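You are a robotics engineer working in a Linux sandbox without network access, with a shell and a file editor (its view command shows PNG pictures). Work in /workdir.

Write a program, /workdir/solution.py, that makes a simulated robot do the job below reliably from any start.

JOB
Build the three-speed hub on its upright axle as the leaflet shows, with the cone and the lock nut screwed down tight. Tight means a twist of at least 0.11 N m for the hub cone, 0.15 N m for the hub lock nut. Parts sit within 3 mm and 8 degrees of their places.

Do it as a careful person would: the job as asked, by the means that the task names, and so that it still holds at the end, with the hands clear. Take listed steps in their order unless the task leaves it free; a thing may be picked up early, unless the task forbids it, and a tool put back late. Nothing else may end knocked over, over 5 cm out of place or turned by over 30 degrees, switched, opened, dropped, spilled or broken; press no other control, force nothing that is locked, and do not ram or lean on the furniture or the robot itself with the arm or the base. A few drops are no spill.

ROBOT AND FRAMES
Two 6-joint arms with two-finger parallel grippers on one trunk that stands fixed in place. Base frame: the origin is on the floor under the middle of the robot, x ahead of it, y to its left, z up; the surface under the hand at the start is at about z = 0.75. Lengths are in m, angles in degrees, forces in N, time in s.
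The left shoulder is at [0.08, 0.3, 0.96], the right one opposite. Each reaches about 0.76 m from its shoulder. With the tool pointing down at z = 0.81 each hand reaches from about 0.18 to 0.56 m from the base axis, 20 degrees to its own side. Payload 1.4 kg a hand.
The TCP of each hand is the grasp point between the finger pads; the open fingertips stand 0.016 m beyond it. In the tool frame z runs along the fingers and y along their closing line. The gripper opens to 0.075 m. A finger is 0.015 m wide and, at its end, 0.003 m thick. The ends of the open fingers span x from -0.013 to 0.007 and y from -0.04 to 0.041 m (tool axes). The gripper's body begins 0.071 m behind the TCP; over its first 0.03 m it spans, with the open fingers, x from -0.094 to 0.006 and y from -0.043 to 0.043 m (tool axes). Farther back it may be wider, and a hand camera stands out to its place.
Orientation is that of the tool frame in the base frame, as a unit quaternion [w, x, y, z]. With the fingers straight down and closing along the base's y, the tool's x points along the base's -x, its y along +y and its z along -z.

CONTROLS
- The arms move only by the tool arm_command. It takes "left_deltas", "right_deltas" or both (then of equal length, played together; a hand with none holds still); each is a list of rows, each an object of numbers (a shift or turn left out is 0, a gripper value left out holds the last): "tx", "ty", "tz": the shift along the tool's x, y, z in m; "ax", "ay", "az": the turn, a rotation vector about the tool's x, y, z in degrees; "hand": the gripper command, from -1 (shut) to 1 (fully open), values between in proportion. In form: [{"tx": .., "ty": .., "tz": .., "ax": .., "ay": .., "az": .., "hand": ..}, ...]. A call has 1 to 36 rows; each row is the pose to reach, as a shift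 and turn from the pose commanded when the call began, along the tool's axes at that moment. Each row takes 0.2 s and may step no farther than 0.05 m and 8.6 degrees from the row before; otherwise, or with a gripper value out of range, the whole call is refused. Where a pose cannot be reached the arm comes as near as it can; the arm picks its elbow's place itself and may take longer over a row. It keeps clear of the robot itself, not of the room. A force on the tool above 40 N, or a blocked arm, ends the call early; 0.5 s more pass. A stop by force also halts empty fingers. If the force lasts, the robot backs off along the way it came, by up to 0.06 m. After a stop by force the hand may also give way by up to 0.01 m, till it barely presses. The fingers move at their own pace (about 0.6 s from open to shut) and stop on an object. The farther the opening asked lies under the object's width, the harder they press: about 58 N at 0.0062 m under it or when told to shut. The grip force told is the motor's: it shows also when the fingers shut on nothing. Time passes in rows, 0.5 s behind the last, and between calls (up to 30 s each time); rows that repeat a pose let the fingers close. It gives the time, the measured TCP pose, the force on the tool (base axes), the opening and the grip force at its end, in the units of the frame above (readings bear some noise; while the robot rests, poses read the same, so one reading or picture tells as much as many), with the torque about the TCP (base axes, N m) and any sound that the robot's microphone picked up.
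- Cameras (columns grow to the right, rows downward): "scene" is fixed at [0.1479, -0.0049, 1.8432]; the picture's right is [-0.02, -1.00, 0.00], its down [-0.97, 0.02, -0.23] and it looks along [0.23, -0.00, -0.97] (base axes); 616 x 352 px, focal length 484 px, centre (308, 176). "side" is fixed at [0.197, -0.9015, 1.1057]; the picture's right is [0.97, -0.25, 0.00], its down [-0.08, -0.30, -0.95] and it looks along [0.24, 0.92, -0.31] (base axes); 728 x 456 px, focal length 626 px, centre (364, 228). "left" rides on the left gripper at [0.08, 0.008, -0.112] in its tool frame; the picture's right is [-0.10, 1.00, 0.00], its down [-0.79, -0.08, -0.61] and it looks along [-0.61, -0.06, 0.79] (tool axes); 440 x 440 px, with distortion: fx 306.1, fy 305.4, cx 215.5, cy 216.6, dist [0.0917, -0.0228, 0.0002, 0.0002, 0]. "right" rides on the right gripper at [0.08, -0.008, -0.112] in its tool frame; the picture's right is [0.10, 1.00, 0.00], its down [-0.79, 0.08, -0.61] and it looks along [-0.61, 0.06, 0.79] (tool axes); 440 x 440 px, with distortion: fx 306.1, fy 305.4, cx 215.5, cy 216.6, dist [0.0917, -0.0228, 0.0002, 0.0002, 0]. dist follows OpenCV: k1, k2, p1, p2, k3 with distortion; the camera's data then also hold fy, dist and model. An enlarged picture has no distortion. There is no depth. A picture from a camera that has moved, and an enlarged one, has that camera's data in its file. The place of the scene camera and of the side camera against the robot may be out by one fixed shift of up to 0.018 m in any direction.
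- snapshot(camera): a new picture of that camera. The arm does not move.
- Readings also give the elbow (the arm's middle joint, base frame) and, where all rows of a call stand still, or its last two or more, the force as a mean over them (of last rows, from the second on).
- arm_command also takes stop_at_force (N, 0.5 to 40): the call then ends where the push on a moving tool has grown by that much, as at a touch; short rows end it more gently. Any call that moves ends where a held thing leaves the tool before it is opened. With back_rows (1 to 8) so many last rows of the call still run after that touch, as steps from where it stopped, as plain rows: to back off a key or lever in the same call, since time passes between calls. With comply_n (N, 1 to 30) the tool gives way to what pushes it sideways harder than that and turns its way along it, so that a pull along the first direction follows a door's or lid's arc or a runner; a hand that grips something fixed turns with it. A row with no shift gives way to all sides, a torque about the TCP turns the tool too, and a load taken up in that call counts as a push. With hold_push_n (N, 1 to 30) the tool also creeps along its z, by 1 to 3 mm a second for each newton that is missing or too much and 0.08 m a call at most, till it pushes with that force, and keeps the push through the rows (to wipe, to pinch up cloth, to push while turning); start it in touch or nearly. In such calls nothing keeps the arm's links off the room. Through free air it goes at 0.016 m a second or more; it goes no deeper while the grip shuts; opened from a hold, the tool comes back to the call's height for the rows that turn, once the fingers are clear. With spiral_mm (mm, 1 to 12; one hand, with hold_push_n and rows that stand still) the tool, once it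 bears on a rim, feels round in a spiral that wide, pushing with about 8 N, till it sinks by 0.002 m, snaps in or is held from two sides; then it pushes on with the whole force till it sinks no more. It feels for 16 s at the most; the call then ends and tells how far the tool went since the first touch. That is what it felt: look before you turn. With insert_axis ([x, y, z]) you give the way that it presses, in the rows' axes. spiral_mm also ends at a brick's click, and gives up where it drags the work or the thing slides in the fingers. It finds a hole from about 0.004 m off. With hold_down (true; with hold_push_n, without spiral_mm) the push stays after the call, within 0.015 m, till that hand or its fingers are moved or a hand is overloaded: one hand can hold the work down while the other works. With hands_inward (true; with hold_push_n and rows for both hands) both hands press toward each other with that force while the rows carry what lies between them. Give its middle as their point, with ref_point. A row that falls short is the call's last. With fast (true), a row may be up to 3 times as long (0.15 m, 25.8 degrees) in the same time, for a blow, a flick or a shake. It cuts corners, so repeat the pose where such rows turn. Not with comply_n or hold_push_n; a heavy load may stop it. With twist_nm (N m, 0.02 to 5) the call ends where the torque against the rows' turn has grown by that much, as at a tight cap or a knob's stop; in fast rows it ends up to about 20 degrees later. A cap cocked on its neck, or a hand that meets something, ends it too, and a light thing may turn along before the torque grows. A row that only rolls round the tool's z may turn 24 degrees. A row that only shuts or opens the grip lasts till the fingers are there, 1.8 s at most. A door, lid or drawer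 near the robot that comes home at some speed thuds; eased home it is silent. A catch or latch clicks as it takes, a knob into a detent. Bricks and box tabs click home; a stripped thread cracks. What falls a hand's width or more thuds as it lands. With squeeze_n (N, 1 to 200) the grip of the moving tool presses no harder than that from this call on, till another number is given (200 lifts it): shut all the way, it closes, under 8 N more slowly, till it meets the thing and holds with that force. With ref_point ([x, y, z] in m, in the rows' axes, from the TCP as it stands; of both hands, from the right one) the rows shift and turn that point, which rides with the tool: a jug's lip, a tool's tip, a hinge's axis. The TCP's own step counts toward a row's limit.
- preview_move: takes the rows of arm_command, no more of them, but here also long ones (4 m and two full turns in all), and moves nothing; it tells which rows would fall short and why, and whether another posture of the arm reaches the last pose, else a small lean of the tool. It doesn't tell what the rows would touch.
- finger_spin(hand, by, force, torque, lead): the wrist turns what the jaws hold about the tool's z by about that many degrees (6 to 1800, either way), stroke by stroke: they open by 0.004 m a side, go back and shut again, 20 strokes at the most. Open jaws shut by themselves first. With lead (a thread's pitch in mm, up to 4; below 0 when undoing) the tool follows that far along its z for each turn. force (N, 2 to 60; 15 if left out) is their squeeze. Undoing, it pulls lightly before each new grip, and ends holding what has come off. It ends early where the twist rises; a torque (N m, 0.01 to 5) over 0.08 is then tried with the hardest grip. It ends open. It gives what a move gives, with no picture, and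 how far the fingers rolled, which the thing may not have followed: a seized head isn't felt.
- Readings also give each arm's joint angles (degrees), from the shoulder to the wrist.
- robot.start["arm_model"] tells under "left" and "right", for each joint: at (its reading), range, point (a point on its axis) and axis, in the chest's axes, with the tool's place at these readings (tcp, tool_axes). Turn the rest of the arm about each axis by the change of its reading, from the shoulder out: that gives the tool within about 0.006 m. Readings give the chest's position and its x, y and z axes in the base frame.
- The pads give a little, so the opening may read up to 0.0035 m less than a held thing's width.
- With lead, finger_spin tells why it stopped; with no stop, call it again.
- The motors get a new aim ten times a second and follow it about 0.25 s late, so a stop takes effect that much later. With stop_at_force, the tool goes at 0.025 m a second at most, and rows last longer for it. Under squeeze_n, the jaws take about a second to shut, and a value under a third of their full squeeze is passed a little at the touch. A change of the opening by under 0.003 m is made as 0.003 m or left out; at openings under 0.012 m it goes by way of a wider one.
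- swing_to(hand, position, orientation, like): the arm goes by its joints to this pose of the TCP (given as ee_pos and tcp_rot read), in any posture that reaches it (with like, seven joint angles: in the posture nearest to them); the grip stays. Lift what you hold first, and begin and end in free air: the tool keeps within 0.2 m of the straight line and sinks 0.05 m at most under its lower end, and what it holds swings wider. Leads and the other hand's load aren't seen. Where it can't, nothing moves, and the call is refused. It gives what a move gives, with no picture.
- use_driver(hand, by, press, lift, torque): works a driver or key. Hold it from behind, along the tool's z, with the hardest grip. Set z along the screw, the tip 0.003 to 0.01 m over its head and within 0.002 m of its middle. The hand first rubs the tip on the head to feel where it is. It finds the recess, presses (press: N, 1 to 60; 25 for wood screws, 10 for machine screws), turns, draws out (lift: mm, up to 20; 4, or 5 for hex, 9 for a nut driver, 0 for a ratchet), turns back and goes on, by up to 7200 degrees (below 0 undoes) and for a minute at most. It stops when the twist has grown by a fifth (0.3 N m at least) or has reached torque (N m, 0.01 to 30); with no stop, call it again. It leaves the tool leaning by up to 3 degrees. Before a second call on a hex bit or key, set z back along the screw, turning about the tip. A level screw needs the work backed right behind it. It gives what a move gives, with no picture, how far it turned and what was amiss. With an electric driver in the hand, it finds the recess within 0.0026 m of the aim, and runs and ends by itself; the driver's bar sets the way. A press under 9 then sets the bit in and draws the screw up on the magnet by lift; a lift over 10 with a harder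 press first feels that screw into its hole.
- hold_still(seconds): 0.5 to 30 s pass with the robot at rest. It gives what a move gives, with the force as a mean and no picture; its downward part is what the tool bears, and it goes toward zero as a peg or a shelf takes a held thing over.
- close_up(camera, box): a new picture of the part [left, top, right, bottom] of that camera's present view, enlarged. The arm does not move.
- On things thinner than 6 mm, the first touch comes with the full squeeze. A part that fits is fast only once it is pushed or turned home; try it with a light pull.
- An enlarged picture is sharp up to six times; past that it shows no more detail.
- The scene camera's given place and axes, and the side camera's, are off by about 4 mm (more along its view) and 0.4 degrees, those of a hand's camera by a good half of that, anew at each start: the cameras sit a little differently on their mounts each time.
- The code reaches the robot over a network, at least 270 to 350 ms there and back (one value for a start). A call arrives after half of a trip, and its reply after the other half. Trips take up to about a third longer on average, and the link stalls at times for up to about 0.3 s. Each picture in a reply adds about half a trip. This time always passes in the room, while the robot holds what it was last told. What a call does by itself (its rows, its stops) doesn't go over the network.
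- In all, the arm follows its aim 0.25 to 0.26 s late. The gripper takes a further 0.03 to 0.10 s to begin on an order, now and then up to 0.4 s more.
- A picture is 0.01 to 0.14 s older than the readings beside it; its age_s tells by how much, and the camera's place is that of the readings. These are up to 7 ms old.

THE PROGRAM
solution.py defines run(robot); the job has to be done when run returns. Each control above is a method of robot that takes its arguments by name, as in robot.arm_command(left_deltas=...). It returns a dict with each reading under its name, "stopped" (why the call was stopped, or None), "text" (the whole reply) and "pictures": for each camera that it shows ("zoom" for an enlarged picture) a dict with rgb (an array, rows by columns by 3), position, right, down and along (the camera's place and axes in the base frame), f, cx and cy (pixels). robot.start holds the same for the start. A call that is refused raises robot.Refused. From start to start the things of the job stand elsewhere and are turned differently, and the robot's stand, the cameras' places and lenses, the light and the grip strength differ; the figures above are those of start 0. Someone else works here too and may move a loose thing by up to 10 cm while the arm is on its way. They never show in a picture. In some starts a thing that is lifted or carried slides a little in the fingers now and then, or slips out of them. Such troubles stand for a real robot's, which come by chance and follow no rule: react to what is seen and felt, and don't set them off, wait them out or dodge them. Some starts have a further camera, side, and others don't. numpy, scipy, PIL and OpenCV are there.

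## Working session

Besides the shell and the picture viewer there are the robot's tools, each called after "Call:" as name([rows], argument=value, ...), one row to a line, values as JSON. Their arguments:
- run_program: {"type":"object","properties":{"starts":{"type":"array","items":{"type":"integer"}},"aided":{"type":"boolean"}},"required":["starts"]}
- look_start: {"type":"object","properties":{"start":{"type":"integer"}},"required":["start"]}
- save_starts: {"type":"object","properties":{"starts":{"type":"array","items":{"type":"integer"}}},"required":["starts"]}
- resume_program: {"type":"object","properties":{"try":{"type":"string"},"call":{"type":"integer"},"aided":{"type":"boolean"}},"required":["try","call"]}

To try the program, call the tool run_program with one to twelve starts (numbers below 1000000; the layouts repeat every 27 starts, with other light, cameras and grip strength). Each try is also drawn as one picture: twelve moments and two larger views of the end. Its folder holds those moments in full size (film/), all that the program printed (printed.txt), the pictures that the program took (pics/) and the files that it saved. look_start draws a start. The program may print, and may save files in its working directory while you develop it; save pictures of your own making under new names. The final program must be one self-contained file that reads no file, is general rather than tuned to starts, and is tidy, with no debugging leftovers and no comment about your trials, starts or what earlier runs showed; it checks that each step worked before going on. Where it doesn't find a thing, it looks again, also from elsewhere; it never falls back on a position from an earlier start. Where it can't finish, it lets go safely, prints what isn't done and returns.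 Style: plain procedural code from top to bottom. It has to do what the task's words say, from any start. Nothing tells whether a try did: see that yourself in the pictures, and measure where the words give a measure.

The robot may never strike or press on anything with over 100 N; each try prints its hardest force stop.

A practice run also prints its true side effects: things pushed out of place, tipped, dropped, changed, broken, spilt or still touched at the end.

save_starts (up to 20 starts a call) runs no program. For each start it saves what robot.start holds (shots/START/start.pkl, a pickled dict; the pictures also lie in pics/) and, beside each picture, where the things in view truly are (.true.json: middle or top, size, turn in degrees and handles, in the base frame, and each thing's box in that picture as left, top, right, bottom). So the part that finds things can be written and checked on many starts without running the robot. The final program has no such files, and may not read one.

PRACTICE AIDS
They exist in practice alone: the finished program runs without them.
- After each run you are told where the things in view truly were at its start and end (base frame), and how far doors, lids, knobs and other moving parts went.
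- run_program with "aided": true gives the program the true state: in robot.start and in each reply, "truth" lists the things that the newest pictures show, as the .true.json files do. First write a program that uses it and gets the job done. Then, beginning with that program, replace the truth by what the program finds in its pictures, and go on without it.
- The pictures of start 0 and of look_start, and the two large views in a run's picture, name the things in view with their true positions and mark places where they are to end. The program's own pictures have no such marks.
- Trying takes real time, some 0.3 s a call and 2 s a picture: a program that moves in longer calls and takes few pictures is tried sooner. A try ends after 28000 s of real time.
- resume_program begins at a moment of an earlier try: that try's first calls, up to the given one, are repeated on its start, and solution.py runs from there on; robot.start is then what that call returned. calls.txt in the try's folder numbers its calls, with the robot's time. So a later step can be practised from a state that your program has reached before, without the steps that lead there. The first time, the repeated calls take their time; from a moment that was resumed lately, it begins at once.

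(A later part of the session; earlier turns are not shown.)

```bash
cd /workdir; cat src/a_geom.py src/b_parts.py src/c_vision.py
```

```text
from contextlib import suppress
from itertools import product
from types import SimpleNamespace

import cv2
import numpy as np
from scipy import ndimage
from scipy.spatial import ConvexHull
from scipy.spatial.transform import Rotation


class Trouble(Exception):
    """A step did not work out."""


class Lost(Trouble):
    """A part is no longer where it was thought to be."""

    def __init__(self, part, how):
        super().__init__(f"the {part.kind.name} {how}")
        self.part = part


# ---------------------------------------------------------------- poses (4 x 4, millimetres and degrees)

UP = np.array([0.0, 0.0, 1.0])


def pose(shift=(0, 0, 0), turn=(0, 0, 0)):
    T = np.eye(4)
    T[:3, :3] = cv2.Rodrigues(np.radians(np.asarray(turn, float)))[0]
    T[:3, 3] = shift
    return T


def spin(angle):
    return pose(turn=(0, 0, angle))


def raised(T, height):
    return pose((0, 0, height)) @ T


def inverse(T):
    out = np.eye(4)
    out[:3, :3] = T[:3, :3].T
    out[:3, 3] = -T[:3, :3].T @ T[:3, 3]
    return out


def apply(T, points):
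    return np.asarray(points, float) @ T[:3, :3].T + T[:3, 3]


def turn_of(T):
    return Rotation.from_matrix(T[:3, :3]).as_rotvec(degrees=True)


def nudged(T, change):
    """T shifted by change[:3] and turned by change[3:6] about its own origin, both in the outer axes."""
    out = pose(turn=change[3:6]) @ T
    out[:3, 3] = T[:3, 3] + change[:3]
    return out


def difference(A, B):
    """The change that nudges B into A."""
    return np.r_[A[:3, 3] - B[:3, 3], turn_of(A @ inverse(B))]


def unit(v):
    return v / np.maximum(np.linalg.norm(v, axis=-1, keepdims=True), 1e-9)


def heading(v):
    return np.degrees(np.arctan2(v[1], v[0]))


def toward(angle):
    return np.array([np.cos(np.radians(angle)), np.sin(np.radians(angle)), 0.0])


def wrap(angle, period=360.0):
    return (angle + period / 2) % period - period / 2


def yaw_of(T):
    """The heading of a frame whose y axis is level."""
    return wrap(heading(T[:3, 1]) - 90)


def lean_of(T):
    return np.degrees(np.arccos(np.clip(T[2, 2], -1, 1)))


# ---------------------------------------------------------------- shapes: stacks of extruded outlines

def circle(radius, at=(0, 0), corners=64):
    angle = np.arange(corners) * 2 * np.pi / corners
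    return np.c_[np.cos(angle), np.sin(angle)] * radius + at[:2]


def oblong(half_x, half_y, at=(0, 0)):
    return np.array([(1, 1), (-1, 1), (-1, -1), (1, -1)]) * (half_x, half_y) + np.asarray(at[:2], float)


def toothed(count, profile):
    """An outline that repeats a profile of (share of one pitch, radius) count times."""
    return np.array([toward((k + share) * 360 / count)[:2] * radius for k in range(count) for share, radius in profile])


def slab(low, high, outline, *holes, edges="tbs"):
    """An extruded outline with holes. edges names those that show: top, bottom, sides."""
    loops = [circle(loop) if np.isscalar(loop) else np.asarray(loop, float) for loop in (outline,) + holes]
    middle = (loops[0].max(0) + loops[0].min(0)) / 2
    reach = np.linalg.norm(loops[0] - middle, axis=1).max() + 0.3
    solid = np.zeros((int(reach * 20) + 1,) * 2, np.uint8)
    cv2.fillPoly(solid, [np.round((loop - middle + reach) * 10).astype(np.int32) for loop in loops], 1)
    solid = cv2.erode(solid, np.ones((5, 5)), borderValue=0)
    return dict(low=low, high=high, loops=loops, edges=edges, middle=middle, reach=reach, solid=solid)


def along_loop(loop, spacing):
    """Evenly spaced points on a closed outline, with their directions."""
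    side = np.roll(loop, -1, 0) - loop
    run = np.r_[0, np.cumsum(np.linalg.norm(side, axis=1))]
    count = max(8, int(run[-1] / spacing))
    at = (np.arange(count) + 0.5) * run[-1] / count
    k = np.searchsorted(run, at) - 1
    return loop[k] + unit(side[k]) * (at - run[k])[:, None], unit(side[k])


def studs(shape):
    """Points on a shape's outside, to keep clear of."""
    return np.array([(x, y, z) for piece in shape for x, y in along_loop(piece["loops"][0], 3)[0]
                     for z in np.linspace(piece["high"], piece["low"], 1 + int(np.ceil((piece["high"] - piece["low"] - 1.2) / 5)))])


def edge_points(shape, eye, spacing):
    """Points along a shape's edges and contours as seen from eye, with their directions."""
    points, directions = [np.zeros((0, 3))], [np.zeros((0, 3))]
    for piece in shape:
        for loop in piece["loops"]:
            flat, ahead = along_loop(loop, spacing)
            side = unit(np.roll(loop, -1, 0) - loop)
            for mark, z in (("b", piece["low"]), ("t", piece["high"])):
                if mark in piece["edges"]:
                    points.append(np.c_[flat, np.full(len(flat), z)])
                    directions.append(np.c_[ahead, np.zeros(len(flat))])
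            if "s" in piece["edges"]:
                facing = side[:, 1] * (eye[0] - loop[:, 0]) > side[:, 0] * (eye[1] - loop[:, 1])
                sharp = (side * np.roll(side, 1, 0)).sum(1) < 0.75
                count = max(1, int((piece["high"] - piece["low"]) / spacing))
                z = piece["low"] + (np.arange(count) + 0.5) * (piece["high"] - piece["low"]) / count
                for corner in loop[(facing != np.roll(facing, 1)) | sharp]:
                    points.append(np.c_[np.tile(corner, (count, 1)), z])
                    directions.append(np.tile(UP, (count, 1)))
    return np.concatenate(points), np.concatenate(directions)


def hidden(shape, points, eye):
    """Which points have some of the shape between them and the eye (all in the shape's frame)."""
    out = np.zeros(len(points), bool)
    ray = eye - points
    rise = np.where(np.abs(ray[:, 2]) < 1e-6, 1e-6, ray[:, 2])
    level = np.maximum((ray[:, :2] ** 2).sum(1), 1e-9)
    for piece in shape:
        ends = (np.array([[piece["low"] + 0.1], [piece["high"] - 0.1]]) - points[:, 2]) / rise
        off = points[:, :2] - piece["middle"]
        nearest = -(off * ray[:, :2]).sum(1) / level
        half = np.sqrt(np.maximum(nearest ** 2 - ((off ** 2).sum(1) - piece["reach"] ** 2) / level, 0))
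        first = np.maximum(np.maximum(ends.min(0), nearest - half), 0)
        last = np.minimum(np.minimum(ends.max(0), nearest + half), 1)
        k = np.nonzero((last > first) & ~out)[0]
        if len(k):
            t = first[k, None] + (last - first)[k, None] * np.linspace(0.01, 0.99, 40)
            cell = (off[k, None] + t[..., None] * ray[k, None, :2] + piece["reach"]) * 10 + 0.5
            cell = np.clip(cell.astype(int), 0, len(piece["solid"]) - 1)
            out[k] = piece["solid"][cell[..., 1], cell[..., 0]].any(1)
    return out



# ---------------------------------------------------------------- convex solids

def convex(corners):
    corners = np.asarray(corners, float)
    return SimpleNamespace(corners=corners, planes=np.unique(ConvexHull(corners).equations.round(6), axis=0))


def box(xs, ys, zs):
    return np.array([(x, y, z) for x in xs for y in ys for z in zs], float)


def prism(radius, low, high):
    return np.array([(x, y, z) for x, y in circle(radius * 1.035, corners=12) for z in (low, high)])


def distance_to(solid, points):
    """A lower bound for each point's distance from a convex solid; negative inside."""
    return (solid.planes[:, :3] @ points.T + solid.planes[:, 3:]).max(0)


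def behind(solid, points, eye):
    """Which points have the convex solid between them and the eye."""
    height = solid.planes[:, :3] @ points.T + solid.planes[:, 3:]
    rate = solid.planes[:, :3] @ eye[:, None] + solid.planes[:, 3:] - height
    crossing = -height / np.where(np.abs(rate) < 1e-9, 1e-9, rate)
    enter = np.where(rate < 0, crossing, 0).max(0).clip(0)
    leave = np.where(rate >= 0, crossing, 1).min(0)
    return enter < leave
# ---------------------------------------------------------------- the stand and the parts (origin: middle of the underside)

AXLE_TIP = 160.9
SUN_TOP = 92.3
LEAD = 1.0
STAND = ([slab(0, 4.8, oblong(35, 55))]
         + [slab(4.8, 6.05, circle(4.4, (27 * a, 47 * b))) for a in (1, -1) for b in (1, -1)]
         + [slab(4.8, 18.4, oblong(21.9, 25.9), edges="t"), slab(18.4, 25.2, 9, edges=""), slab(25.2, 27.8, 12.9)])
AXLE = [slab(27.8, 79.5, 7.75, edges="ts"), slab(79.5, SUN_TOP, 7.4, edges=""), slab(SUN_TOP, 94.9, 4.72, edges=""),
        slab(94.9, 127.2, 4.72), slab(127.2, AXLE_TIP - 1, 4.75, edges="s"), slab(AXLE_TIP - 1, AXLE_TIP, 3.8, edges="t")]
STAND_POINTS = studs(STAND + AXLE + [slab(4, 4.8, oblong(35 - inset, 55 - inset)) for inset in (2.5, 5, 8)])
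FINGER_RIM = np.array([(0, 13.8), (1, 14.2), (1.8, 14.9), (2.5, 14.2), (2.9, 13), (7.2, -12), (15, -31)])
PLANET_PINS = [spin(angle) @ pose((14.25, 0, 8)) for angle in (-30, 90, 210)]
PAWL_PINS = [spin(angle) @ pose((15.5, 0, 8), (0, 0, 90)) for angle in (0, 180)]


def finger_rims(width):
    """The outer rims of the two fingers as the hand's camera sees them, and their pose in the tool's frame."""
    line = np.r_[FINGER_RIM, FINGER_RIM[-2:0:-1]] + (width / 2, 0)
    return [slab(5.9, 6, line * (sign, 1), edges="t") for sign in (1, -1)], pose(turn=np.full(3, 120 / 3 ** 0.5))


def ball_cage(radius, bore):
    return [slab(0, 0.8, radius, bore), slab(0.8, 6.1, radius - 1, bore + 1, edges=""), slab(6.1, 6.9, radius, bore)]


def pins(places, radius, top):
    return [piece for T in places for piece in (slab(8, top - 0.8, circle(radius, T[:2, 3], 24)),
                                                slab(top - 0.8, top, circle(radius - 0.8, T[:2, 3], 24), edges="t"))]


def make_kind(name, colour, shape, period, width, band, grips=None, middle=0.0, flips=False):
    """A kind of part. It looks the same every period degrees (0: round) and, if it flips, upside down.

    The fingers take it by its width, in a band of heights round the point (middle, 0); grips lists the headings
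    that the hand may have against it.
    """
    points = studs(shape)
    return SimpleNamespace(name=name, colour=colour, shape=shape, period=period, width=width, band=band, flips=flips,
                           grips=range(0, 360, 10) if grips is None else grips, middle=middle, studs=points,
                           radius=np.linalg.norm(points[:, :2] - (middle, 0), axis=1).max(), height=points[:, 2].max())


PAWL_OUTLINE = [4.03 * toward(angle)[:2] for angle in np.linspace(80, 280, 25)] + [(14.45, -1.42), (14.45, 1.42)]
CLUTCH_OUTLINE = [apply(spin(angle), corner)[:2] for angle in range(0, 360, 90)
                  for corner in [(17, -3.5, 0), (17, 3.5, 0)] + [12 * toward(a) for a in np.linspace(17, 73, 10)]]

LARGE_CAGE = make_kind("large ball cage", "brass", ball_cage(12.87, 8.47), 0, 25.7, (1, 7), flips=True)
DRIVER = make_kind("sprocket driver", "grey", [
    slab(0, 2.5, toothed(14, [(-0.37, 25.1), (-0.07, 31.2), (0.07, 31.2), (0.37, 25.1)]), 8.27), slab(2.5, 6.05, 18.65, 8.27, edges="ts"),
    slab(6.05, 23.7, 16.24, 8.27, edges="s"), slab(23.7, 24.8, 15.65, 9.4, edges="t")], 360 / 14, 32.5, (15, 25))
BALL_RING = make_kind("brass ball ring", "brass", [
    slab(0.6, 2.6, 28, 16.4, edges="bs"), slab(2.6, 3.2, 27.4, 16.5, edges="t"), slab(3.2, 11.2, 24.8, 16.35, edges="ts"),
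    slab(11.2, 11.8, 24.2, 16.35, edges="t")], 0, 49.6, (4.5, 12))
SPRING = make_kind("red spring", "red", [slab(0, 0.6, 10.5, 9.2, edges="b"), slab(0.6, 8.2, 10.8, 8.9, edges="s"),
                                         slab(8.2, 8.8, 10.5, 9.2, edges="t")], 0, 22, (1, 8.5), flips=True)
CLUTCH = make_kind("sliding clutch", "grey", [slab(0, 7.8, CLUTCH_OUTLINE, 8.34)], 90, 34, (1, 8), range(0, 360, 90), flips=True)
CARRIER = make_kind("planet carrier", "grey", [slab(0.6, 7.4, 20.5, 8.27), slab(7.4, 8, 19.9, 9.2, edges="t")]
                    + pins(PLANET_PINS, 2.2, 27.1), 120, 41, (1, 8))
PLANET = make_kind("planet gear", "brass", [slab(0, 12, toothed(14, [(-0.36, 5.83), (-0.14, 7.08), (0.14, 7.08), (0.36, 5.83)]), 2.37)],
                   360 / 14, 13, (4, 12), flips=True)
GEAR_RING = make_kind("gear ring", "grey", [slab(0, 41.9, 24.4, 22, edges="bs"), slab(30, 42.3, 22, 20.3, edges=""),
                                            slab(41.9, 42.4, 23.9, 22, edges="t")], 0, 48.8, (30, 42))
PLATE = make_kind("pawl plate", "grey", [slab(0, 7.9, 20.5, 8.2, *[circle(2.42, T[:2, 3], 24) for T in PLANET_PINS]),
                                         slab(7.9, 15.6, 10.6, 8.2, edges="ts"), slab(15.6, 16, 10.2, 8.6, edges="t")]
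                  + pins(PAWL_PINS, 1.82, 17), 360, 41, (1.5, 8))
PAWL = make_kind("blue pawl", "blue", [slab(0, 8.85, PAWL_OUTLINE, 2)], 360, 18.5, (3, 9), (0, 90, 180, 270), 5.2, flips=True)
SHELL = make_kind("hub shell", "grey", [
    slab(0, 4.3, 27.8, edges="bs"), slab(4.3, 6.55, 36), slab(6.55, 62.3, 27.8, edges="s"), slab(62.3, 64.6, 36),
    slab(64.6, 72.7, 27.9, edges="ts"), slab(72.7, 79.8, 19.05, 5.36, edges="ts"), slab(79.8, 83.2, 19.05, 11.46, edges="s"),
    slab(83.2, 84, 18.25, 12.26, edges="t")], 0, 38.1, (74.5, 84))
SMALL_CAGE = make_kind("small ball cage", "brass", ball_cage(10.88, 5.48), 0, 21.8, (1, 7), flips=True)
CONE = make_kind("hub cone", "grey", [slab(0, 10.2, 12.2, 4.85), slab(10.2, 10.8, 11.6, 5.95, edges="t")], 0, 24.5, (3, 11), flips=True)
SPACER = make_kind("green spacer", "green", [slab(0.5, 7.4, 10.03, 5.3), slab(7.4, 8.05, 9.5, 6.05, edges="t")], 0, 20, (1, 8), flips=True)
NUT = make_kind("lock nut", "grey", [slab(0, 8, circle(9.86, corners=6), 5.22)], 60, 17, (1.5, 8), range(0, 360, 60), flips=True)
ORDER = [LARGE_CAGE, DRIVER, BALL_RING, SPRING, CLUTCH, CARRIER, PLANET, PLANET, PLANET, GEAR_RING, PLATE, PAWL, PAWL,
         SHELL, SMALL_CAGE, CONE, SPACER, NUT]
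# ---------------------------------------------------------------- pictures

NARROWING = (1.0, 0.5, 0.25, 0.12)


def make_view(picture):
    """A picture without distortion, with its lens, its stated pose and its colour gradients."""
    rgb, f, centre = picture["rgb"], picture["f"], np.array([picture["cx"], picture["cy"]]) - 0.5
    if "dist" in picture:
        lens = np.array([[f, 0, centre[0]], [0, picture["fy"], centre[1]], [0, 0, 1]])
        plain = np.array([[f, 0, centre[0]], [0, f, centre[1]], [0, 0, 1]])
        maps = cv2.initUndistortRectifyMap(lens, np.asarray(picture["dist"], float), None, plain, rgb.shape[1::-1], cv2.CV_32FC1)
        rgb = cv2.remap(rgb, *maps, cv2.INTER_LINEAR, borderMode=cv2.BORDER_REPLICATE)
    stated = np.eye(4)
    stated[:3, :3] = Rotation.from_matrix(np.c_[picture["right"], picture["down"], picture["along"]]).as_matrix()
    stated[:3, 3] = np.asarray(picture["position"]) * 1000
    tone = np.log(cv2.GaussianBlur(rgb.astype(np.float32), (0, 0), 0.9) + 20)
    grey = tone.mean(2, keepdims=True)
    tone = grey + 2.0 * (tone - grey)
    slopes = [cv2.Sobel(tone, cv2.CV_32F, *d, ksize=3) / 8 for d in ((1, 0), (0, 1))]
    tensor = np.dstack([(slopes[0] * slopes[0]).mean(2), (slopes[0] * slopes[1]).mean(2), (slopes[1] * slopes[1]).mean(2)])
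    return SimpleNamespace(rgb=rgb, f=f, centre=centre, stated=stated, tensor=tensor)


def to_pixels(view, points):
    """Pixels of points given in the camera's frame."""
    return points[..., :2] / np.maximum(points[..., 2:], 1.0) * view.f + view.centre


def to_rays(view, pixels):
    flat = (np.asarray(pixels, float) - view.centre) / view.f
    return np.concatenate([flat, np.ones(flat.shape[:-1] + (1,))], -1)


def sample(image, pixels):
    pixels = pixels.astype(np.float32)
    return cv2.remap(image, pixels[..., 0], pixels[..., 1], cv2.INTER_LINEAR, borderValue=0)


def edge_strength(view, pixels, normals):
    """0 to 1: how clearly an edge runs across the normals at the pixels (points by samples)."""
    xx, xy, yy = np.moveaxis(sample(view.tensor, pixels), -1, 0)
    nx, ny = normals[:, :1].astype(np.float32), normals[:, 1:].astype(np.float32)
    across = xx * nx * nx + 2 * xy * nx * ny + yy * ny * ny
    return np.sqrt(np.maximum(across - 3 * (xx + yy - across), 0))


def covered(screen, points, eye):
    """Which points are out of sight behind a screen: a shape, or a tuple of convex solids."""
    if isinstance(screen, tuple):
        return np.any([behind(solid, points, eye) for solid in screen], 0)
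    return hidden(screen, points, eye)


def visible_edges(view, shape, T, screens=(), gap=3.0):
    """Edge points of a shape at pose T (camera frame) that are in the picture and behind none of the screens."""
    eye = inverse(T)[:3, 3]
    depth = max(apply(T, (0, 0, (shape[0]["low"] + shape[-1]["high"]) / 2))[2], 50)
    points, directions = edge_points(shape, eye, gap * depth / view.f)
    pixels = to_pixels(view, apply(T, points))
    keep = ((pixels > 3) & (pixels < np.array(view.rgb.shape[1::-1]) - 4)).all(1)
    points, directions = points[keep], directions[keep]
    for screen, S in ((shape, T),) + tuple(screens):
        keep = ~covered(screen, apply(inverse(S) @ T, points), inverse(S)[:3, 3])
        points, directions = points[keep], directions[keep]
    return points, directions


def trace(view, T, points, directions):
    """Pixels and unit normals of edge points."""
    pixels = to_pixels(view, apply(T, points))
    along = unit(to_pixels(view, apply(T, points + 0.01 * directions)) - pixels)
    return pixels, np.c_[-along[:, 1], along[:, 0]]


def shift_scores(view, pixels, normals, reach):
    """How well edge points lie on edges when shifted, on a square grid from -reach to reach pixels. Also gives the grid's line."""
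    keep = np.linspace(0, len(pixels) - 1, min(len(pixels), 300)).astype(int)
    grid = np.linspace(-reach, reach, 2 * int(np.clip(reach, 1, 24)) + 1)
    soft = SimpleNamespace(tensor=cv2.GaussianBlur(view.tensor, (0, 0), 0.6 * (grid[1] - grid[0])))
    strength = edge_strength(soft, pixels[keep, None] + np.stack(np.meshgrid(grid, grid), -1).reshape(-1, 2), normals[keep])
    return (strength / (strength + 0.02)).mean(0).reshape(len(grid), -1), grid


def peaks(score, most):
    """The indices of an array's highest local maxima."""
    tops = np.argwhere(score == ndimage.maximum_filter(score, 5))
    return tops[np.argsort(-score[tuple(tops.T)])[:most]]


def best_shifts(view, pixels, normals, reach, most):
    """The shifts in the picture, within reach pixels, that lay the edge points best on edges."""
    score, grid = shift_scores(view, pixels, normals, reach)
    return grid[peaks(score * (1 - 0.1 * (grid ** 2 + grid[:, None] ** 2) / reach ** 2), most)[:, ::-1]]


def edge_score(view, shape, T, screens=()):
    """0 to 1: how well a shape at pose T (camera frame) lies near edges."""
    points, directions = visible_edges(view, shape, T, screens, 6)
    if len(points) < 5:
        return 0.0
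    return edge_offsets(view, *trace(view, T, points, directions), max(1.0, 0.6 * view.f / T[2, 3]))[1].mean()


def edge_offsets(view, pixels, normals, width):
    """For each point: how far along its normal the edges within about width pixels lie, and how clear they are."""
    along = np.arange(-np.ceil(2.5 * width) - 1, np.ceil(2.5 * width) + 1.1, 0.5)
    strength = edge_strength(view, pixels[:, None] + along[:, None] * normals[:, None], normals)
    left, mid, right = strength[:, :-2], strength[:, 1:-1], strength[:, 2:]
    peak = (mid > left) & (mid >= right)
    place = along[1:-1] + 0.25 * (right - left) / np.maximum(2 * mid - left - right, 1e-6) * peak
    weight = peak * mid ** 2 / (mid ** 2 + 0.02 ** 2) * np.exp(-0.5 * (place / width) ** 2)
    total = weight.sum(1) + 1e-9
    return (weight * place).sum(1) / total, np.minimum(total, 1)


def fit_edges(layout, spread, start=None, widths=NARROWING):
    """Fits parameters so that shapes lie on the edges of pictures.

    layout(x) lists (view, shape, pose in the camera's frame, screens); spread is how far each parameter may be
    from zero; widths are the millimetres within which edges count, stage by stage.
    Returns the parameters, their covariance, and for each entry the share of its edges that was found.
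    """
    spread = np.asarray(spread, float)
    x = np.zeros(len(spread)) if start is None else np.array(start, float)
    for stage, window in enumerate(widths):
        if stage < 2:
            edges = [visible_edges(*entry) for entry in layout(x)]
        for _ in range(4):
            entries = layout(x)
            moved = [layout(x + step) for step in np.eye(len(x)) * 1e-3]
            information, pull, found = np.diag(spread ** -2.0), -x / spread ** 2, []
            for k, ((view, _, T, _), (points, directions)) in enumerate(zip(entries, edges)):
                if len(points) < 5:
                    found.append(0.0)
                    continue
                pixels, normals = trace(view, T, points, directions)
                width = max(1.0, window * view.f / apply(T, points.mean(0))[2])
                offsets, weight = edge_offsets(view, pixels, normals, width)
                slope = np.array([((to_pixels(view, apply(other[k][2], points)) - pixels) * normals).sum(1) for other in moved]) * 1e3
                found.append(weight.mean())
                weight = weight * 0.5 / width ** 2
                information += (slope * weight) @ slope.T
                pull += (slope * weight) @ offsets
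            x = x + np.linalg.solve(information, pull)
    return x, np.linalg.inv(information), found



def refit_shifted(layout, spread, fit, first, reach):
    """Tries a fit anew with the three shifts from parameter first on searched within reach, as it may have caught wrong edges."""
    x, line = fit[0], np.linspace(-reach, reach, 25)
    moves = np.stack(np.meshgrid(line, line, line, indexing="ij"), -1)
    moved, total, trust = [layout(x + step) for step in np.eye(len(x))[first:first + 3]], np.zeros(moves.shape[:3]), []
    for k, (view, shape, T, screens) in enumerate(layout(x)):
        points, directions = visible_edges(view, shape, T, screens)
        trust.append(min(len(points) / 90, 1) ** 2)
        if len(points) >= 10 and not np.allclose(moved[0][k][2], T):
            middle = points.mean(0)
            slope = np.array([to_pixels(view, apply(other[k][2], middle)) for other in moved]) - to_pixels(view, apply(T, middle))
            score, grid = shift_scores(view, *trace(view, T, points, directions), reach * view.f / apply(T, middle)[2])
            cells = np.moveaxis((moves @ slope - grid[0]) / (grid[1] - grid[0]), -1, 0)[::-1]
            total += trust[k] * ndimage.map_coordinates(score, cells, order=1)
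    for move in line[peaks(total * (1 - 0.1 * (moves ** 2).sum(-1) / reach ** 2), 2)]:
        if np.linalg.norm(move) > 0.9:
            other = fit_edges(layout, spread, x + move @ np.eye(len(x))[first:first + 3])
            fit = other if np.dot(trust, other[2]) > np.dot(trust, fit[2]) + 0.04 else fit
    return fit


def locate(views, shape, guess, spread, reach=0.0, screens=(), widths=NARROWING, bare=False, tries=1):
    """Fits a shape's pose in the room to views from one camera. Returns the pose and the share of its edges found.

    spread is how far the guess may be out (three shifts, three turns), reach how many millimetres to search round it.
    screens are other things, as (shape, pose in the room); unless bare, the camera's own gripper hides things too.
    With several tries, the guess itself is the first of them, and each is also fitted narrowly, which keeps it off nearby edges.
    """
    seen = [(view, inverse(view.eye)) for view in views]
    covers = [[(other, back @ T) for other, T in screens] + ([] if bare else [view.hand]) for view, back in seen]
    spread, starts = np.asarray(spread, float), [] if reach and tries == 1 else [np.zeros(6)]
    if reach:
        view, back = seen[0]
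        points, directions = visible_edges(view, shape, back @ guess, covers[0])
        if len(points) < 10:
            return guess, 0.0
        middle = apply(guess, points.mean(0))
        slope = (to_pixels(view, apply(back, middle + np.diag(spread[:3]))) - to_pixels(view, apply(back, middle))).T
        shifts = best_shifts(view, *trace(view, back @ guess, points, directions), reach * view.f / apply(back, middle)[2], tries - len(starts))
        starts += [np.r_[spread[:3] * np.linalg.lstsq(slope, shift, rcond=None)[0], 0, 0, 0] for shift in shifts]
    plans = [(start, widths) for start in starts[:2]] + [(start, widths[1:]) for start in starts if tries > 1]
    fits = [fit_edges(lambda x: [(view, shape, back @ nudged(guess, x), cover) for (view, back), cover in zip(seen, covers)], spread, *plan)
            for plan in plans]
    x, _, found = max(fits, key=lambda fit: np.mean(fit[2]) - 0.01 * np.linalg.norm(fit[0] / spread))
    return nudged(guess, x), float(np.mean(found))


def tints(view, blur=1.0):
    """For each pixel: log red over green, log green over blue, and log green."""
    tone = np.log(cv2.GaussianBlur(view.rgb.astype(np.float32), (0, 0), blur) + 6)
    return np.dstack([tone[..., 0] - tone[..., 1], tone[..., 1] - tone[..., 2], tone[..., 1]])


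def on_level(view, pixels, height):
    """Where the rays through pixels meet a level plane."""
    rays = to_rays(view, pixels) @ view.eye[:3, :3].T
    return view.eye[:3, 3] + rays * (height - view.eye[2, 3]) / np.minimum(rays[..., 2:], -1e-3)
```

```bash
cd /workdir; cat src/d_arm.py src/e_room.py src/f_survey.py
```

```text
# ---------------------------------------------------------------- the arms

JOINTS = [0, 1, 3, 4, 5, 6]
WIDEST = 75.0
# An arm's flaws: six joint offsets, two sag factors, its base's shift and tilt, its hand's shift and turn.
USUAL_FLAWS = np.r_[np.zeros(6), 1, 1, np.zeros(5), 1.5, 0, 2.3, np.zeros(3)]
FLAW_SPREAD = np.r_[1, 1, 1, 1.5, 2.5, 2.5, 0.3, 0.3, 2.5, 2.5, 2.5, 0.8, 0.8, 1, 1, 1, 0.3, 0.3, 0.3]
SAG = np.array([(0, 1.6, 1.5, 0, 0, 0), (0, 0, 0, 4.4, 4.4, 0)]) / 1000  # degrees per mm of lever: arm, wrist


def tool_pose(place, yaw, pitch):
    """The fingers close level and point down, leaning by pitch toward the heading yaw."""
    return pose(place) @ spin(yaw) @ pose(turn=(0, 180 - pitch, 0))


def pitch_of(T):
    return np.degrees(np.arctan2(T[:3, 2] @ toward(yaw_of(T)), -T[2, 2]))


def make_arm(robot, side):
    model = robot.start["arm_model"][side]
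    chest = np.eye(4)
    chest[:3, :3], chest[:3, 3] = np.transpose(robot.start["chest axes"]), np.multiply(robot.start["chest position"], 1000)
    home = pose(np.multiply(model["tcp"], 1000), Rotation.from_matrix(np.transpose(model["tool_axes"])).as_rotvec(degrees=True))
    arm = SimpleNamespace(robot=robot, side=side, outward=1 if side == "left" else -1, home=chest @ home,
                          rest=np.array(model["at"])[JOINTS], limits=np.array(model["range"])[JOINTS],
                          points=apply(chest, np.array(model["point"])[JOINTS] * 1000),
                          axes=unit(np.array(model["axis"])[JOINTS]) @ chest[:3, :3].T,
                          flaws=USUAL_FLAWS, opening=WIDEST, width=WIDEST, held=None, grip=None, hold=None, adrift=True,
                          bias=np.eye(4), post=None, reply=robot.start)
    arm.stated_mount = inverse(arm.home) @ make_view(robot.start["pictures"][side]).stated
    arm.mount = arm.stated_mount.copy()
    arm.read = arm.command = arm.home
    arm.aim = true_pose(arm, arm.home)
    return arm


def forward(arm, joints):
    """The tool's pose at these joint angles, and its change for each joint (per radian)."""
    turns = Rotation.from_rotvec(arm.axes * (joints - arm.rest)[:, None], degrees=True).as_matrix()
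    R, t, axes, points = np.eye(3), np.zeros(3), [], []
    for turn, axis, point in zip(turns, arm.axes, arm.points):
        axes.append(R @ axis)
        points.append(R @ point + t)
        R = R @ turn
        t = points[-1] - R @ point
    T = np.eye(4)
    T[:3, :3], T[:3, 3] = R @ arm.home[:3, :3], R @ arm.home[:3, 3] + t
    return T, np.c_[np.cross(axes, T[:3, 3] - np.array(points)), axes].T


def room_left(arm, joints):
    """How many degrees the joints are from the nearest limit or from a straight elbow."""
    return min((joints - arm.limits[:, 0]).min(), (arm.limits[:, 1] - joints).min(), joints[2] - 22)


def solve_joints(arm, T, joints=None):
    """Joint angles for a tool pose, and their room to the limits (below 0: out of reach)."""
    joints = np.r_[bearing(arm, T[:3, 3]), arm.rest[1:]] if joints is None else joints.copy()
    scale = np.r_[np.full(3, 0.005), np.ones(3)]
    for _ in range(25):
        now, slopes = forward(arm, joints)
        error = np.r_[T[:3, 3] - now[:3, 3], cv2.Rodrigues(T[:3, :3] @ now[:3, :3].T)[0].ravel()] * scale
        if np.abs(error).max() < 2e-5:
            return joints, room_left(arm, joints)
        slopes = slopes * scale[:, None]
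        step = np.degrees(slopes.T @ np.linalg.solve(slopes @ slopes.T + 1e-5 * np.eye(6), error))
        joints += step * min(1, 25 / np.abs(step).max())
    return joints, -90.0


def bend(arm, joints, flaws):
    """How far the joints truly are from their readings: fixed offsets and the sag under the arm's weight."""
    T, slopes = forward(arm, joints)
    levers = slopes[2] + np.cross(slopes[3:].T, T[:3, :3] @ (-35, 0, -90))[:, 2]
    return flaws[:6] - flaws[6:8] @ SAG * levers


def end_flaws(arm, flaws):
    return pose(arm.points[0] + flaws[8:11], (*flaws[11:13], 0)) @ pose(-arm.points[0]), pose(flaws[13:16], flaws[16:])


def flawed_pose(arm, joints, flaws):
    base, hand = end_flaws(arm, flaws)
    return base @ forward(arm, joints + bend(arm, joints, flaws))[0] @ hand


def true_pose(arm, read):
    return flawed_pose(arm, solve_joints(arm, read)[0], arm.flaws)


def command_for(arm, T, near=None):
    """The pose to command so that the tool truly gets to T, with its joint angles and their room to the limits."""
    base, hand = end_flaws(arm, arm.flaws)
    joints, spare = solve_joints(arm, inverse(base) @ T @ inverse(hand), near)
    told = joints - bend(arm, joints - bend(arm, joints, arm.flaws), arm.flaws)
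    return forward(arm, told)[0], joints, min(spare, room_left(arm, told))


def reaches(arm, T, margin=3.0):
    return command_for(arm, T)[2] >= margin


def stretch(arm, T):
    """By how many degrees the elbow is straighter at a pose than is good: nearly stretched, the arm steers badly."""
    return max(0.0, 62 - command_for(arm, T)[1][2])


def bearing(arm, point):
    return heading(np.subtract(point[:2], arm.points[0, :2]))


def extent(arm, point):
    return np.linalg.norm(np.subtract(point[:2], arm.points[0, :2]))


def take_readings(arm, reply):
    w, x, y, z = reply[arm.side + "_tcp_rot"]
    arm.read = pose(np.multiply(reply[arm.side + "_ee_pos"], 1000), Rotation.from_quat([x, y, z, w]).as_rotvec(degrees=True))
    arm.width = reply[arm.side + "_width"] * 1000
    arm.reply = reply


def check_load(arm):
    if arm.held and "left the tool" in (arm.reply["stopped"] or ""):
        part, arm.held = arm.held, None
        part.pose = tool_now(arm) @ arm.grip
        raise Lost(part, "slipped out of the fingers")


def tool_now(arm):
    return true_pose(arm, arm.read)


def between(arm, A, B, step=30.0, turn=6.0):
    """Poses from A (left out) to B, on an arc round the arm's base."""
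    base = pose(arm.points[0])
    angles = bearing(arm, A[:3, 3]), bearing(arm, B[:3, 3])
    first, last = (spin(-angle) @ inverse(base) @ T for angle, T in zip(angles, (A, B)))
    change, swing = difference(last, first), angles[1] - angles[0]
    length = np.hypot(np.linalg.norm(change[:3]), np.radians(swing) * max(extent(arm, A[:3, 3]), extent(arm, B[:3, 3])))
    count = int(np.ceil(max(length / step, (np.linalg.norm(change[3:]) + abs(swing)) / turn, 1)))
    return [base @ spin(angles[0] + swing * share) @ nudged(first, change * share) for share in np.arange(1, count + 1) / count]


def row_to(arm, command):
    step = inverse(arm.command) @ command
    return dict(zip(("tx", "ty", "tz", "ax", "ay", "az"), np.r_[step[:3, 3] / 1000, turn_of(step)].tolist()))


def follow(arm, poses, opening=None, **options):
    """Runs the tool through true poses, a row each. Tells whether it got to the end unstopped."""
    joints, fingers = None, {} if opening is None else {"hand": float(np.clip(2 * opening / WIDEST - 1, -1, 1))}
    for first in range(0, len(poses), 36):
        rows = []
        for T in poses[first:first + 36]:
            command, joints, _ = command_for(arm, T, joints)
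            rows.append({**row_to(arm, command), **fingers})
        try:
            reply = arm.robot.arm_command(**{arm.side + "_deltas": rows}, **options)
        except arm.robot.Refused as refusal:
            raise Trouble(f"the {arm.side} arm refused a move: {refusal}") from refusal
        take_readings(arm, reply)
        arm.opening = arm.opening if opening is None else opening
        if reply["stopped"] or "out of reach" in reply["text"]:
            arm.command, arm.aim, arm.adrift = arm.read, tool_now(arm), True
            check_load(arm)
            return False
        arm.command, arm.aim = command, T
    return True


def meets_body(arm, T):
    """Asks the robot whether its own body would keep the arm from coming down to a pose, with a little to spare."""
    poses = between(arm, arm.aim, raised(T, 130), 120, 30) + [pose((-4, 0, -3)) @ T]
    try:
        text = arm.robot.preview_move(**{arm.side + "_deltas": [row_to(arm, command_for(arm, S)[0]) for S in poses]})["text"]
    except arm.robot.Refused:
        return False
    note("preview", arm.side, T[:3, 3], yaw_of(T), pitch_of(T), len(poses), text[:150])
    return f"row {len(poses)}: the arm would meet the robot's body" in text


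def move(arm, goal, step=20.0, settle=2, **options):
    return follow(arm, between(arm, arm.aim, goal, step) + [goal] * settle, **options)


def set_fingers(arm, opening, **options):
    follow(arm, [arm.aim] * 2, opening, **options)


def regain_command(arm):
    """Makes the commanded pose known exactly by naming it outright. For free air only."""
    for aim in (arm.aim, raised(tool_now(arm), 6)):
        command = command_for(arm, aim)[0]
        x, y, z, w = Rotation.from_matrix(command[:3, :3]).as_quat().tolist()
        try:
            take_readings(arm, arm.robot.swing_to(hand=arm.side, position=(command[:3, 3] / 1000).tolist(), orientation=[w, x, y, z],
                                                  like=list(arm.reply[arm.side + "_joint angles"])))
        except arm.robot.Refused:
            continue
        arm.adrift = bool(arm.reply["stopped"])
        arm.command, arm.aim = (arm.read, tool_now(arm)) if arm.adrift else (command, aim)
        return check_load(arm)


# ---------------------------------------------------------------- the hand cameras

def placed(arm, picture):
    """A view that knows the tool's and the camera's true poses."""
    view = make_view(picture)
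    view.arm, view.read = arm, view.stated @ inverse(arm.stated_mount)
    view.tool = true_pose(arm, view.read)
    view.eye = view.tool @ arm.mount
    view.hand = (gripper_solids(arm.width, 0.8), inverse(arm.mount))
    return view


def snapshot(arm):
    return placed(arm, arm.robot.snapshot(camera=arm.side)["pictures"][arm.side])


def close_up(arm, point, field, eye=None):
    """An enlarged picture, about field millimetres wide, round a point of the room."""
    lens = arm.robot.start["pictures"][arm.side]
    size = lens["rgb"].shape[0]
    x, y, depth = apply(inverse(tool_now(arm) @ arm.mount if eye is None else eye), point)
    half = np.clip(field / 2 * lens["f"] / max(depth, 50), size / 12, size / 2)
    middle = np.array([x, y]) / max(depth, 50)
    middle = middle * (1 + lens["dist"][0] * (middle @ middle)) * lens["f"] + (lens["cx"], lens["cy"])
    middle = np.clip(middle, half, size - half)
    return placed(arm, arm.robot.close_up(camera=arm.side, box=np.r_[middle - half, middle + half].tolist())["pictures"]["zoom"])


def viewpoint(arm, point, yaw, pitch, distance, rise=-0.3):
    """The tool pose from which the camera sees a point at that distance; rise is its place in the picture's height."""
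    T = tool_pose((0, 0, 0), yaw, pitch)
    return pose(point - apply(T @ arm.mount, unit(np.array([0, rise, 1.0])) * distance)) @ T
# ---------------------------------------------------------------- keeping clear of things

TABLE = 750.0
TRUNK = (convex(box((-400, 174), (-700, 700), (0, 862))), *(convex(prism(62, 860, 1020) + (70, y, 0)) for y in (300, -300)))
FINGER_STEPS = [(16, -7, 2.8), (-12, -24, 7.5), (-40, -42, 19), (-62, -94, 26), (-71, -94, 26)]  # z, front x, thickness
GRIPPERS = {}


def gripper_solids(width, grown=0.0):
    """The fingers, body, wrist and camera as convex solids in the tool's frame."""
    key = (round(width * 2) / 2, grown)
    if key not in GRIPPERS:
        solids = []
        for sign in (1, -1):
            levels = [box((front - grown, 6 + grown), sign * np.array([key[0] / 2 - grown, key[0] / 2 + thick + grown]), [z + grown])
                      for z, front, thick in FINGER_STEPS]
            solids += [np.r_[lower, upper] for lower, upper in zip(levels, levels[1:])]
        wide = max(45, key[0] / 2 + 26)
        solids += [box((-94, 8), (-wide, wide), (-80, -63)), box((-94, 8), (-46, 46), (-101, -68)), box((-100, -10), (-42, 42), (-275, -101))]
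        if not grown:
            solids += [box((-10, 80), (-14, 14), (-137, -114)), apply(pose((80, 0, -112), (0, -37.5, 0)), box((-14, 14), (-25, 25), (-24, 3)))]
        GRIPPERS[key] = tuple(convex(corners) for corners in solids)
    return GRIPPERS[key]


def obstacles(job, arm, without=None, other_at=None):
    """Points on all that the arm has to keep clear of."""
    points = [job.fixed_points]
    points += [apply(part.pose, part.kind.studs) for part in job.parts if part is not arm.held and part is not without]
    other = other_arm(job, arm)
    for solid in gripper_solids(other.width):
        halfway = (solid.corners[:, None] + solid.corners[None])[np.triu_indices(len(solid.corners))] / 2
        points.append(apply(other.aim if other_at is None else other_at, halfway))
    return np.concatenate(points)


def other_arm(job, arm):
    return job.arms[1] if arm is job.arms[0] else job.arms[0]


def clearance(job, T, solids, points, floor=True):
    """About how far solids that ride on the tool at pose T stay from the points, the walls and the table."""
    local = apply(inverse(T), points)
    local = local[np.linalg.norm(local - (-10, 0, -90), axis=1) < 240]
    corners = apply(T, np.concatenate([solid.corners for solid in solids]))
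    gaps = [distance_to(solid, local).min() for solid in solids if len(local)] + [distance_to(wall, corners).min() for wall in job.walls + job.leaflet]
    return min(gaps + [corners[:, 2].min() - TABLE if floor else 50.0])


def riding_solids(arm):
    """The gripper and its load, as they hang from the pose that the tool is aimed at."""
    if arm.held is None:
        return gripper_solids(max(arm.width, arm.opening))
    kind, hang = arm.held.kind, inverse(arm.aim) @ tool_now(arm)
    load = apply(arm.grip, prism(kind.radius, 0, kind.height) + (kind.middle, 0, 0))
    return tuple(convex(apply(hang, corners)) for corners in [load] + [solid.corners for solid in gripper_solids(arm.width)])


def lifted(arm, T, height, within):
    """T raised to a height and drawn in toward the arm's base as far as needed."""
    out = pose((0, 0, max(0, height - T[2, 3]))) @ T
    inward = pose(-10 * toward(bearing(arm, T[:3, 3])))
    while extent(arm, out[:3, 3]) > 150 and (extent(arm, out[:3, 3]) > within or not reaches(arm, out, 3)):
        out = inward @ out
    return out


def plan_route(job, arm, start, goal):
    """Corner poses of the lowest way to the goal that is in reach and clear, or None. A tight end may get a sidestep."""
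    solids, points = riding_solids(arm), obstacles(job, arm)
    ends = [(T, clearance(job, T, solids, points)) for T in (start, goal)]
    lowest = min(start[2, 3], goal[2, 3])
    heights = [lowest] + [z for z in (830, 870, 910, 950, 990, 1030) if z > lowest + 5]

    def is_clear(corners, margin, widening):
        joints = None
        for T in (T for A, B in zip(corners, corners[1:]) for T in between(arm, A, B, 10, 4)):
            needed = min([margin] + [gap - 1.5 + np.linalg.norm((T - end)[:3, 3] * widening) for end, gap in ends])
            _, joints, spare = command_for(arm, T, joints)
            if spare < 0.5 or clearance(job, T, solids, points) < needed:
                return False
        return True

    steps = [pose(70 * toward(arm.outward * angle) + 20 * UP) for angle in (90, 65, 115, -90, -65, -115, 40, 180)]
    doors = [(step @ start, goal) if ends[0][1] < ends[1][1] else (start, step @ goal) for step in steps]
    for first, last in [(start, goal)] + doors:
        for room in ((14, (0.2, 0.2, 0.02)), (6, (0.12, 0.12, 0.004))):
            if is_clear([start, first], *room) and is_clear([last, goal], *room):
                for within, height in product((1000, 330), heights):
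                    corners = [first, lifted(arm, first, height, within), lifted(arm, last, height, within), last]
                    if is_clear(corners, *room):
                        return [start, *corners, goal]
    return None


def travel(job, arm, goal, settle=2):
    """Takes the tool to a pose through free air, aiming higher by as much as its load pulls it down."""
    if arm.adrift or np.linalg.norm(difference(tool_now(arm), arm.aim)[:3]) > 6:
        note("adrift", arm.side, arm.adrift, difference(tool_now(arm), arm.aim))
        regain_command(arm)
    if arm.held:
        sags = np.arange(arm.aim[2, 3] - tool_now(arm)[2, 3], 0, -3)
        goal = next((raised(goal, sag) for sag in sags if reaches(arm, raised(goal, sag), 1.5)), goal)
    corners = plan_route(job, arm, arm.aim, goal)
    if corners is None:
        raise Trouble(f"the {arm.side} arm has no clear way")
    rows = []
    for A, B in zip(corners, corners[1:]):
        if np.abs(difference(A, B)).max() > 0.5:
            rows += between(arm, A, B, 25 if arm.held else 35, 7.5) + [B]
    if not follow(arm, rows + [goal] * settle):
        raise Trouble(f"the {arm.side} arm was stopped on its way: {arm.reply['stopped']}")


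def parking_pose(arm):
    return tool_pose(arm.points[0] * (1, 1, 0) + (270, 0, 980), 0, 15)


def park(job, arm):
    if np.abs(difference(arm.aim, parking_pose(arm))).max() > 3:
        travel(job, arm, parking_pose(arm), settle=1)
        regain_command(arm)
# ---------------------------------------------------------------- learning the arms' errors from the fingers and the stand

def grey_of(view):
    """The tint that a grey thing has in this camera, taken from the gripper's body in a whole picture."""
    return np.median(tints(view)[400:430, 150:280, :2].reshape(-1, 2), 0)


def find_fingers(arm):
    """Measures where the camera truly sits against the open fingers."""
    rims, frame = finger_rims(arm.width)
    views = [snapshot(arm)]
    views += [close_up(arm, apply(views[0].tool, (6, sign * (arm.width / 2 + 4), 2)), 50, views[0].eye) for sign in (1, -1)]
    for view in views:
        view.eye = arm.stated_mount
    spread = (3, 3, 3, 0.05, 0.05, 0.05)
    rough = locate(views[:1], rims, frame, spread, reach=5, widths=(1, 0.5), bare=True)[0]
    fine, found = locate(views[1:], rims, rough, spread, widths=(0.7, 0.35, 0.17, 0.1), bare=True)
    return frame @ inverse(fine) @ arm.stated_mount, found


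def spot_stand(view, grey):
    """The middle of the stand's blue foot, roughly, or None."""
    tint = tints(view)[..., :2] - grey
    blue = cv2.morphologyEx(((tint[..., 0] < -0.13) & (tint[..., 1] < -0.13)).astype(np.uint8), cv2.MORPH_CLOSE, np.ones((9, 9)))
    count, labels, stats, _ = cv2.connectedComponentsWithStats(blue)
    for k in 1 + np.argsort(-stats[1:count, cv2.CC_STAT_AREA])[:3]:
        points = on_level(view, np.argwhere(labels == k)[:, ::-1], TABLE + 5)
        low, high = np.percentile(points[:, :2], (1, 99), axis=0)
        if (high - low > (50, 70)).all() and (high - low < 170).all():
            return pose((*(low + high) / 2, TABLE))
    return None


def fit_flaws(job):
    """Fits both arms' flaws and the stand's place to all sightings of the stand."""
    spread = np.r_[30, 30, 1, FLAW_SPREAD, FLAW_SPREAD]

    def unpack(x):
        return pose((*job.stand[:2, 3] + x[:2], TABLE), (0, 0, x[2])), dict(zip(("right", "left"), x[3:].reshape(2, -1) + USUAL_FLAWS))

    def misfit(x):
        stand, flaws = unpack(x)
        errors = [difference(inverse(flawed_pose(arm, joints, flaws[arm.side]) @ arm.mount) @ stand, seen)
                  for arm, joints, seen in job.sightings]
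        return np.r_[np.ravel(np.array(errors) / (0.7, 0.7, 0.7, 0.15, 0.15, 0.15)), x / spread]

    x = np.zeros(len(spread))
    for _ in range(3):
        now = misfit(x)
        slopes = np.array([misfit(x + step) - now for step in np.diag(spread) * 0.01]).T / 0.01
        x -= spread * np.linalg.lstsq(slopes, now, rcond=None)[0]
    job.stand, flaws = unpack(x)
    job.fixed_points = apply(job.stand, STAND_POINTS)
    for arm in job.arms:
        arm.flaws = flaws[arm.side]
        arm.aim = true_pose(arm, arm.command)


def sight_stand(job, arm, reach):
    """Looks at the stand and notes where the camera sees it."""
    view = snapshot(arm)
    guess = spot_stand(view, arm.grey) if reach > 20 else job.stand
    if guess is None:
        return False
    spread = (reach, reach, reach, 3, 3, 3)
    rough, found = max((locate([view], STAND + AXLE, guess @ spin(turn), spread, reach, widths=(6, 3, 1.5, 1)) for turn in ((-3, 0, 3) if reach > 8 else (0,))),
                       key=lambda fit: fit[1])
    near = close_up(arm, apply(rough, (0, 0, 45)), 210, view.eye)
    fine, found = locate([near], STAND + AXLE, rough, spread, widths=(1.5, 0.7, 0.4))
    if found < 0.5:
        return False
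    job.stand = pose((*fine[:2, 3], TABLE)) if job.stand is None else job.stand
    job.sightings.append((arm, solve_joints(arm, near.read)[0], inverse(near.eye) @ fine))
    return True


def calibrate(job):
    for arm in job.arms:
        arm.grey = grey_of(make_view(arm.robot.start["pictures"][arm.side]))
        arm.aim = pose((0, 0, 50)) @ arm.aim
        regain_command(arm)
        park(job, arm)
    for arm in job.arms:
        fits = [find_fingers(arm)]
        for heading_off, pitch in ((32, 20), (45, 20), (20, 25), (32, 8), (32, 35)):
            place = arm.points[0] * (1, 1, 0) + 290 * toward(-arm.outward * heading_off) + (0, 0, 990)
            travel(job, arm, tool_pose(place, -arm.outward * heading_off, pitch))
            fits.append(find_fingers(arm))
            arm.mount = max(fits, key=lambda fit: fit[1])[0]
            if sight_stand(job, arm, 25):
                break
        else:
            raise Trouble("the stand is nowhere to be seen")
        fit_flaws(job)
        target = apply(job.stand, (0, 0, 30))
        for turn, pitch, distance in ((-30, 20, 300), (-40, 45, 300), (0, 42, 290), (35, 42, 300), (30, 20, 280), (0, 10, 330)):
            yaw = bearing(arm, target) + turn
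            poses = (viewpoint(arm, target, yaw, pitch + more, distance, -0.4) for more in range(0, 30, 5))
            goal = next((T for T in poses if reaches(arm, T) and plan_route(job, arm, arm.aim, T)), None)
            if goal is not None:
                travel(job, arm, goal)
                if sight_stand(job, arm, 12):
                    fit_flaws(job)
        park(job, arm)
```

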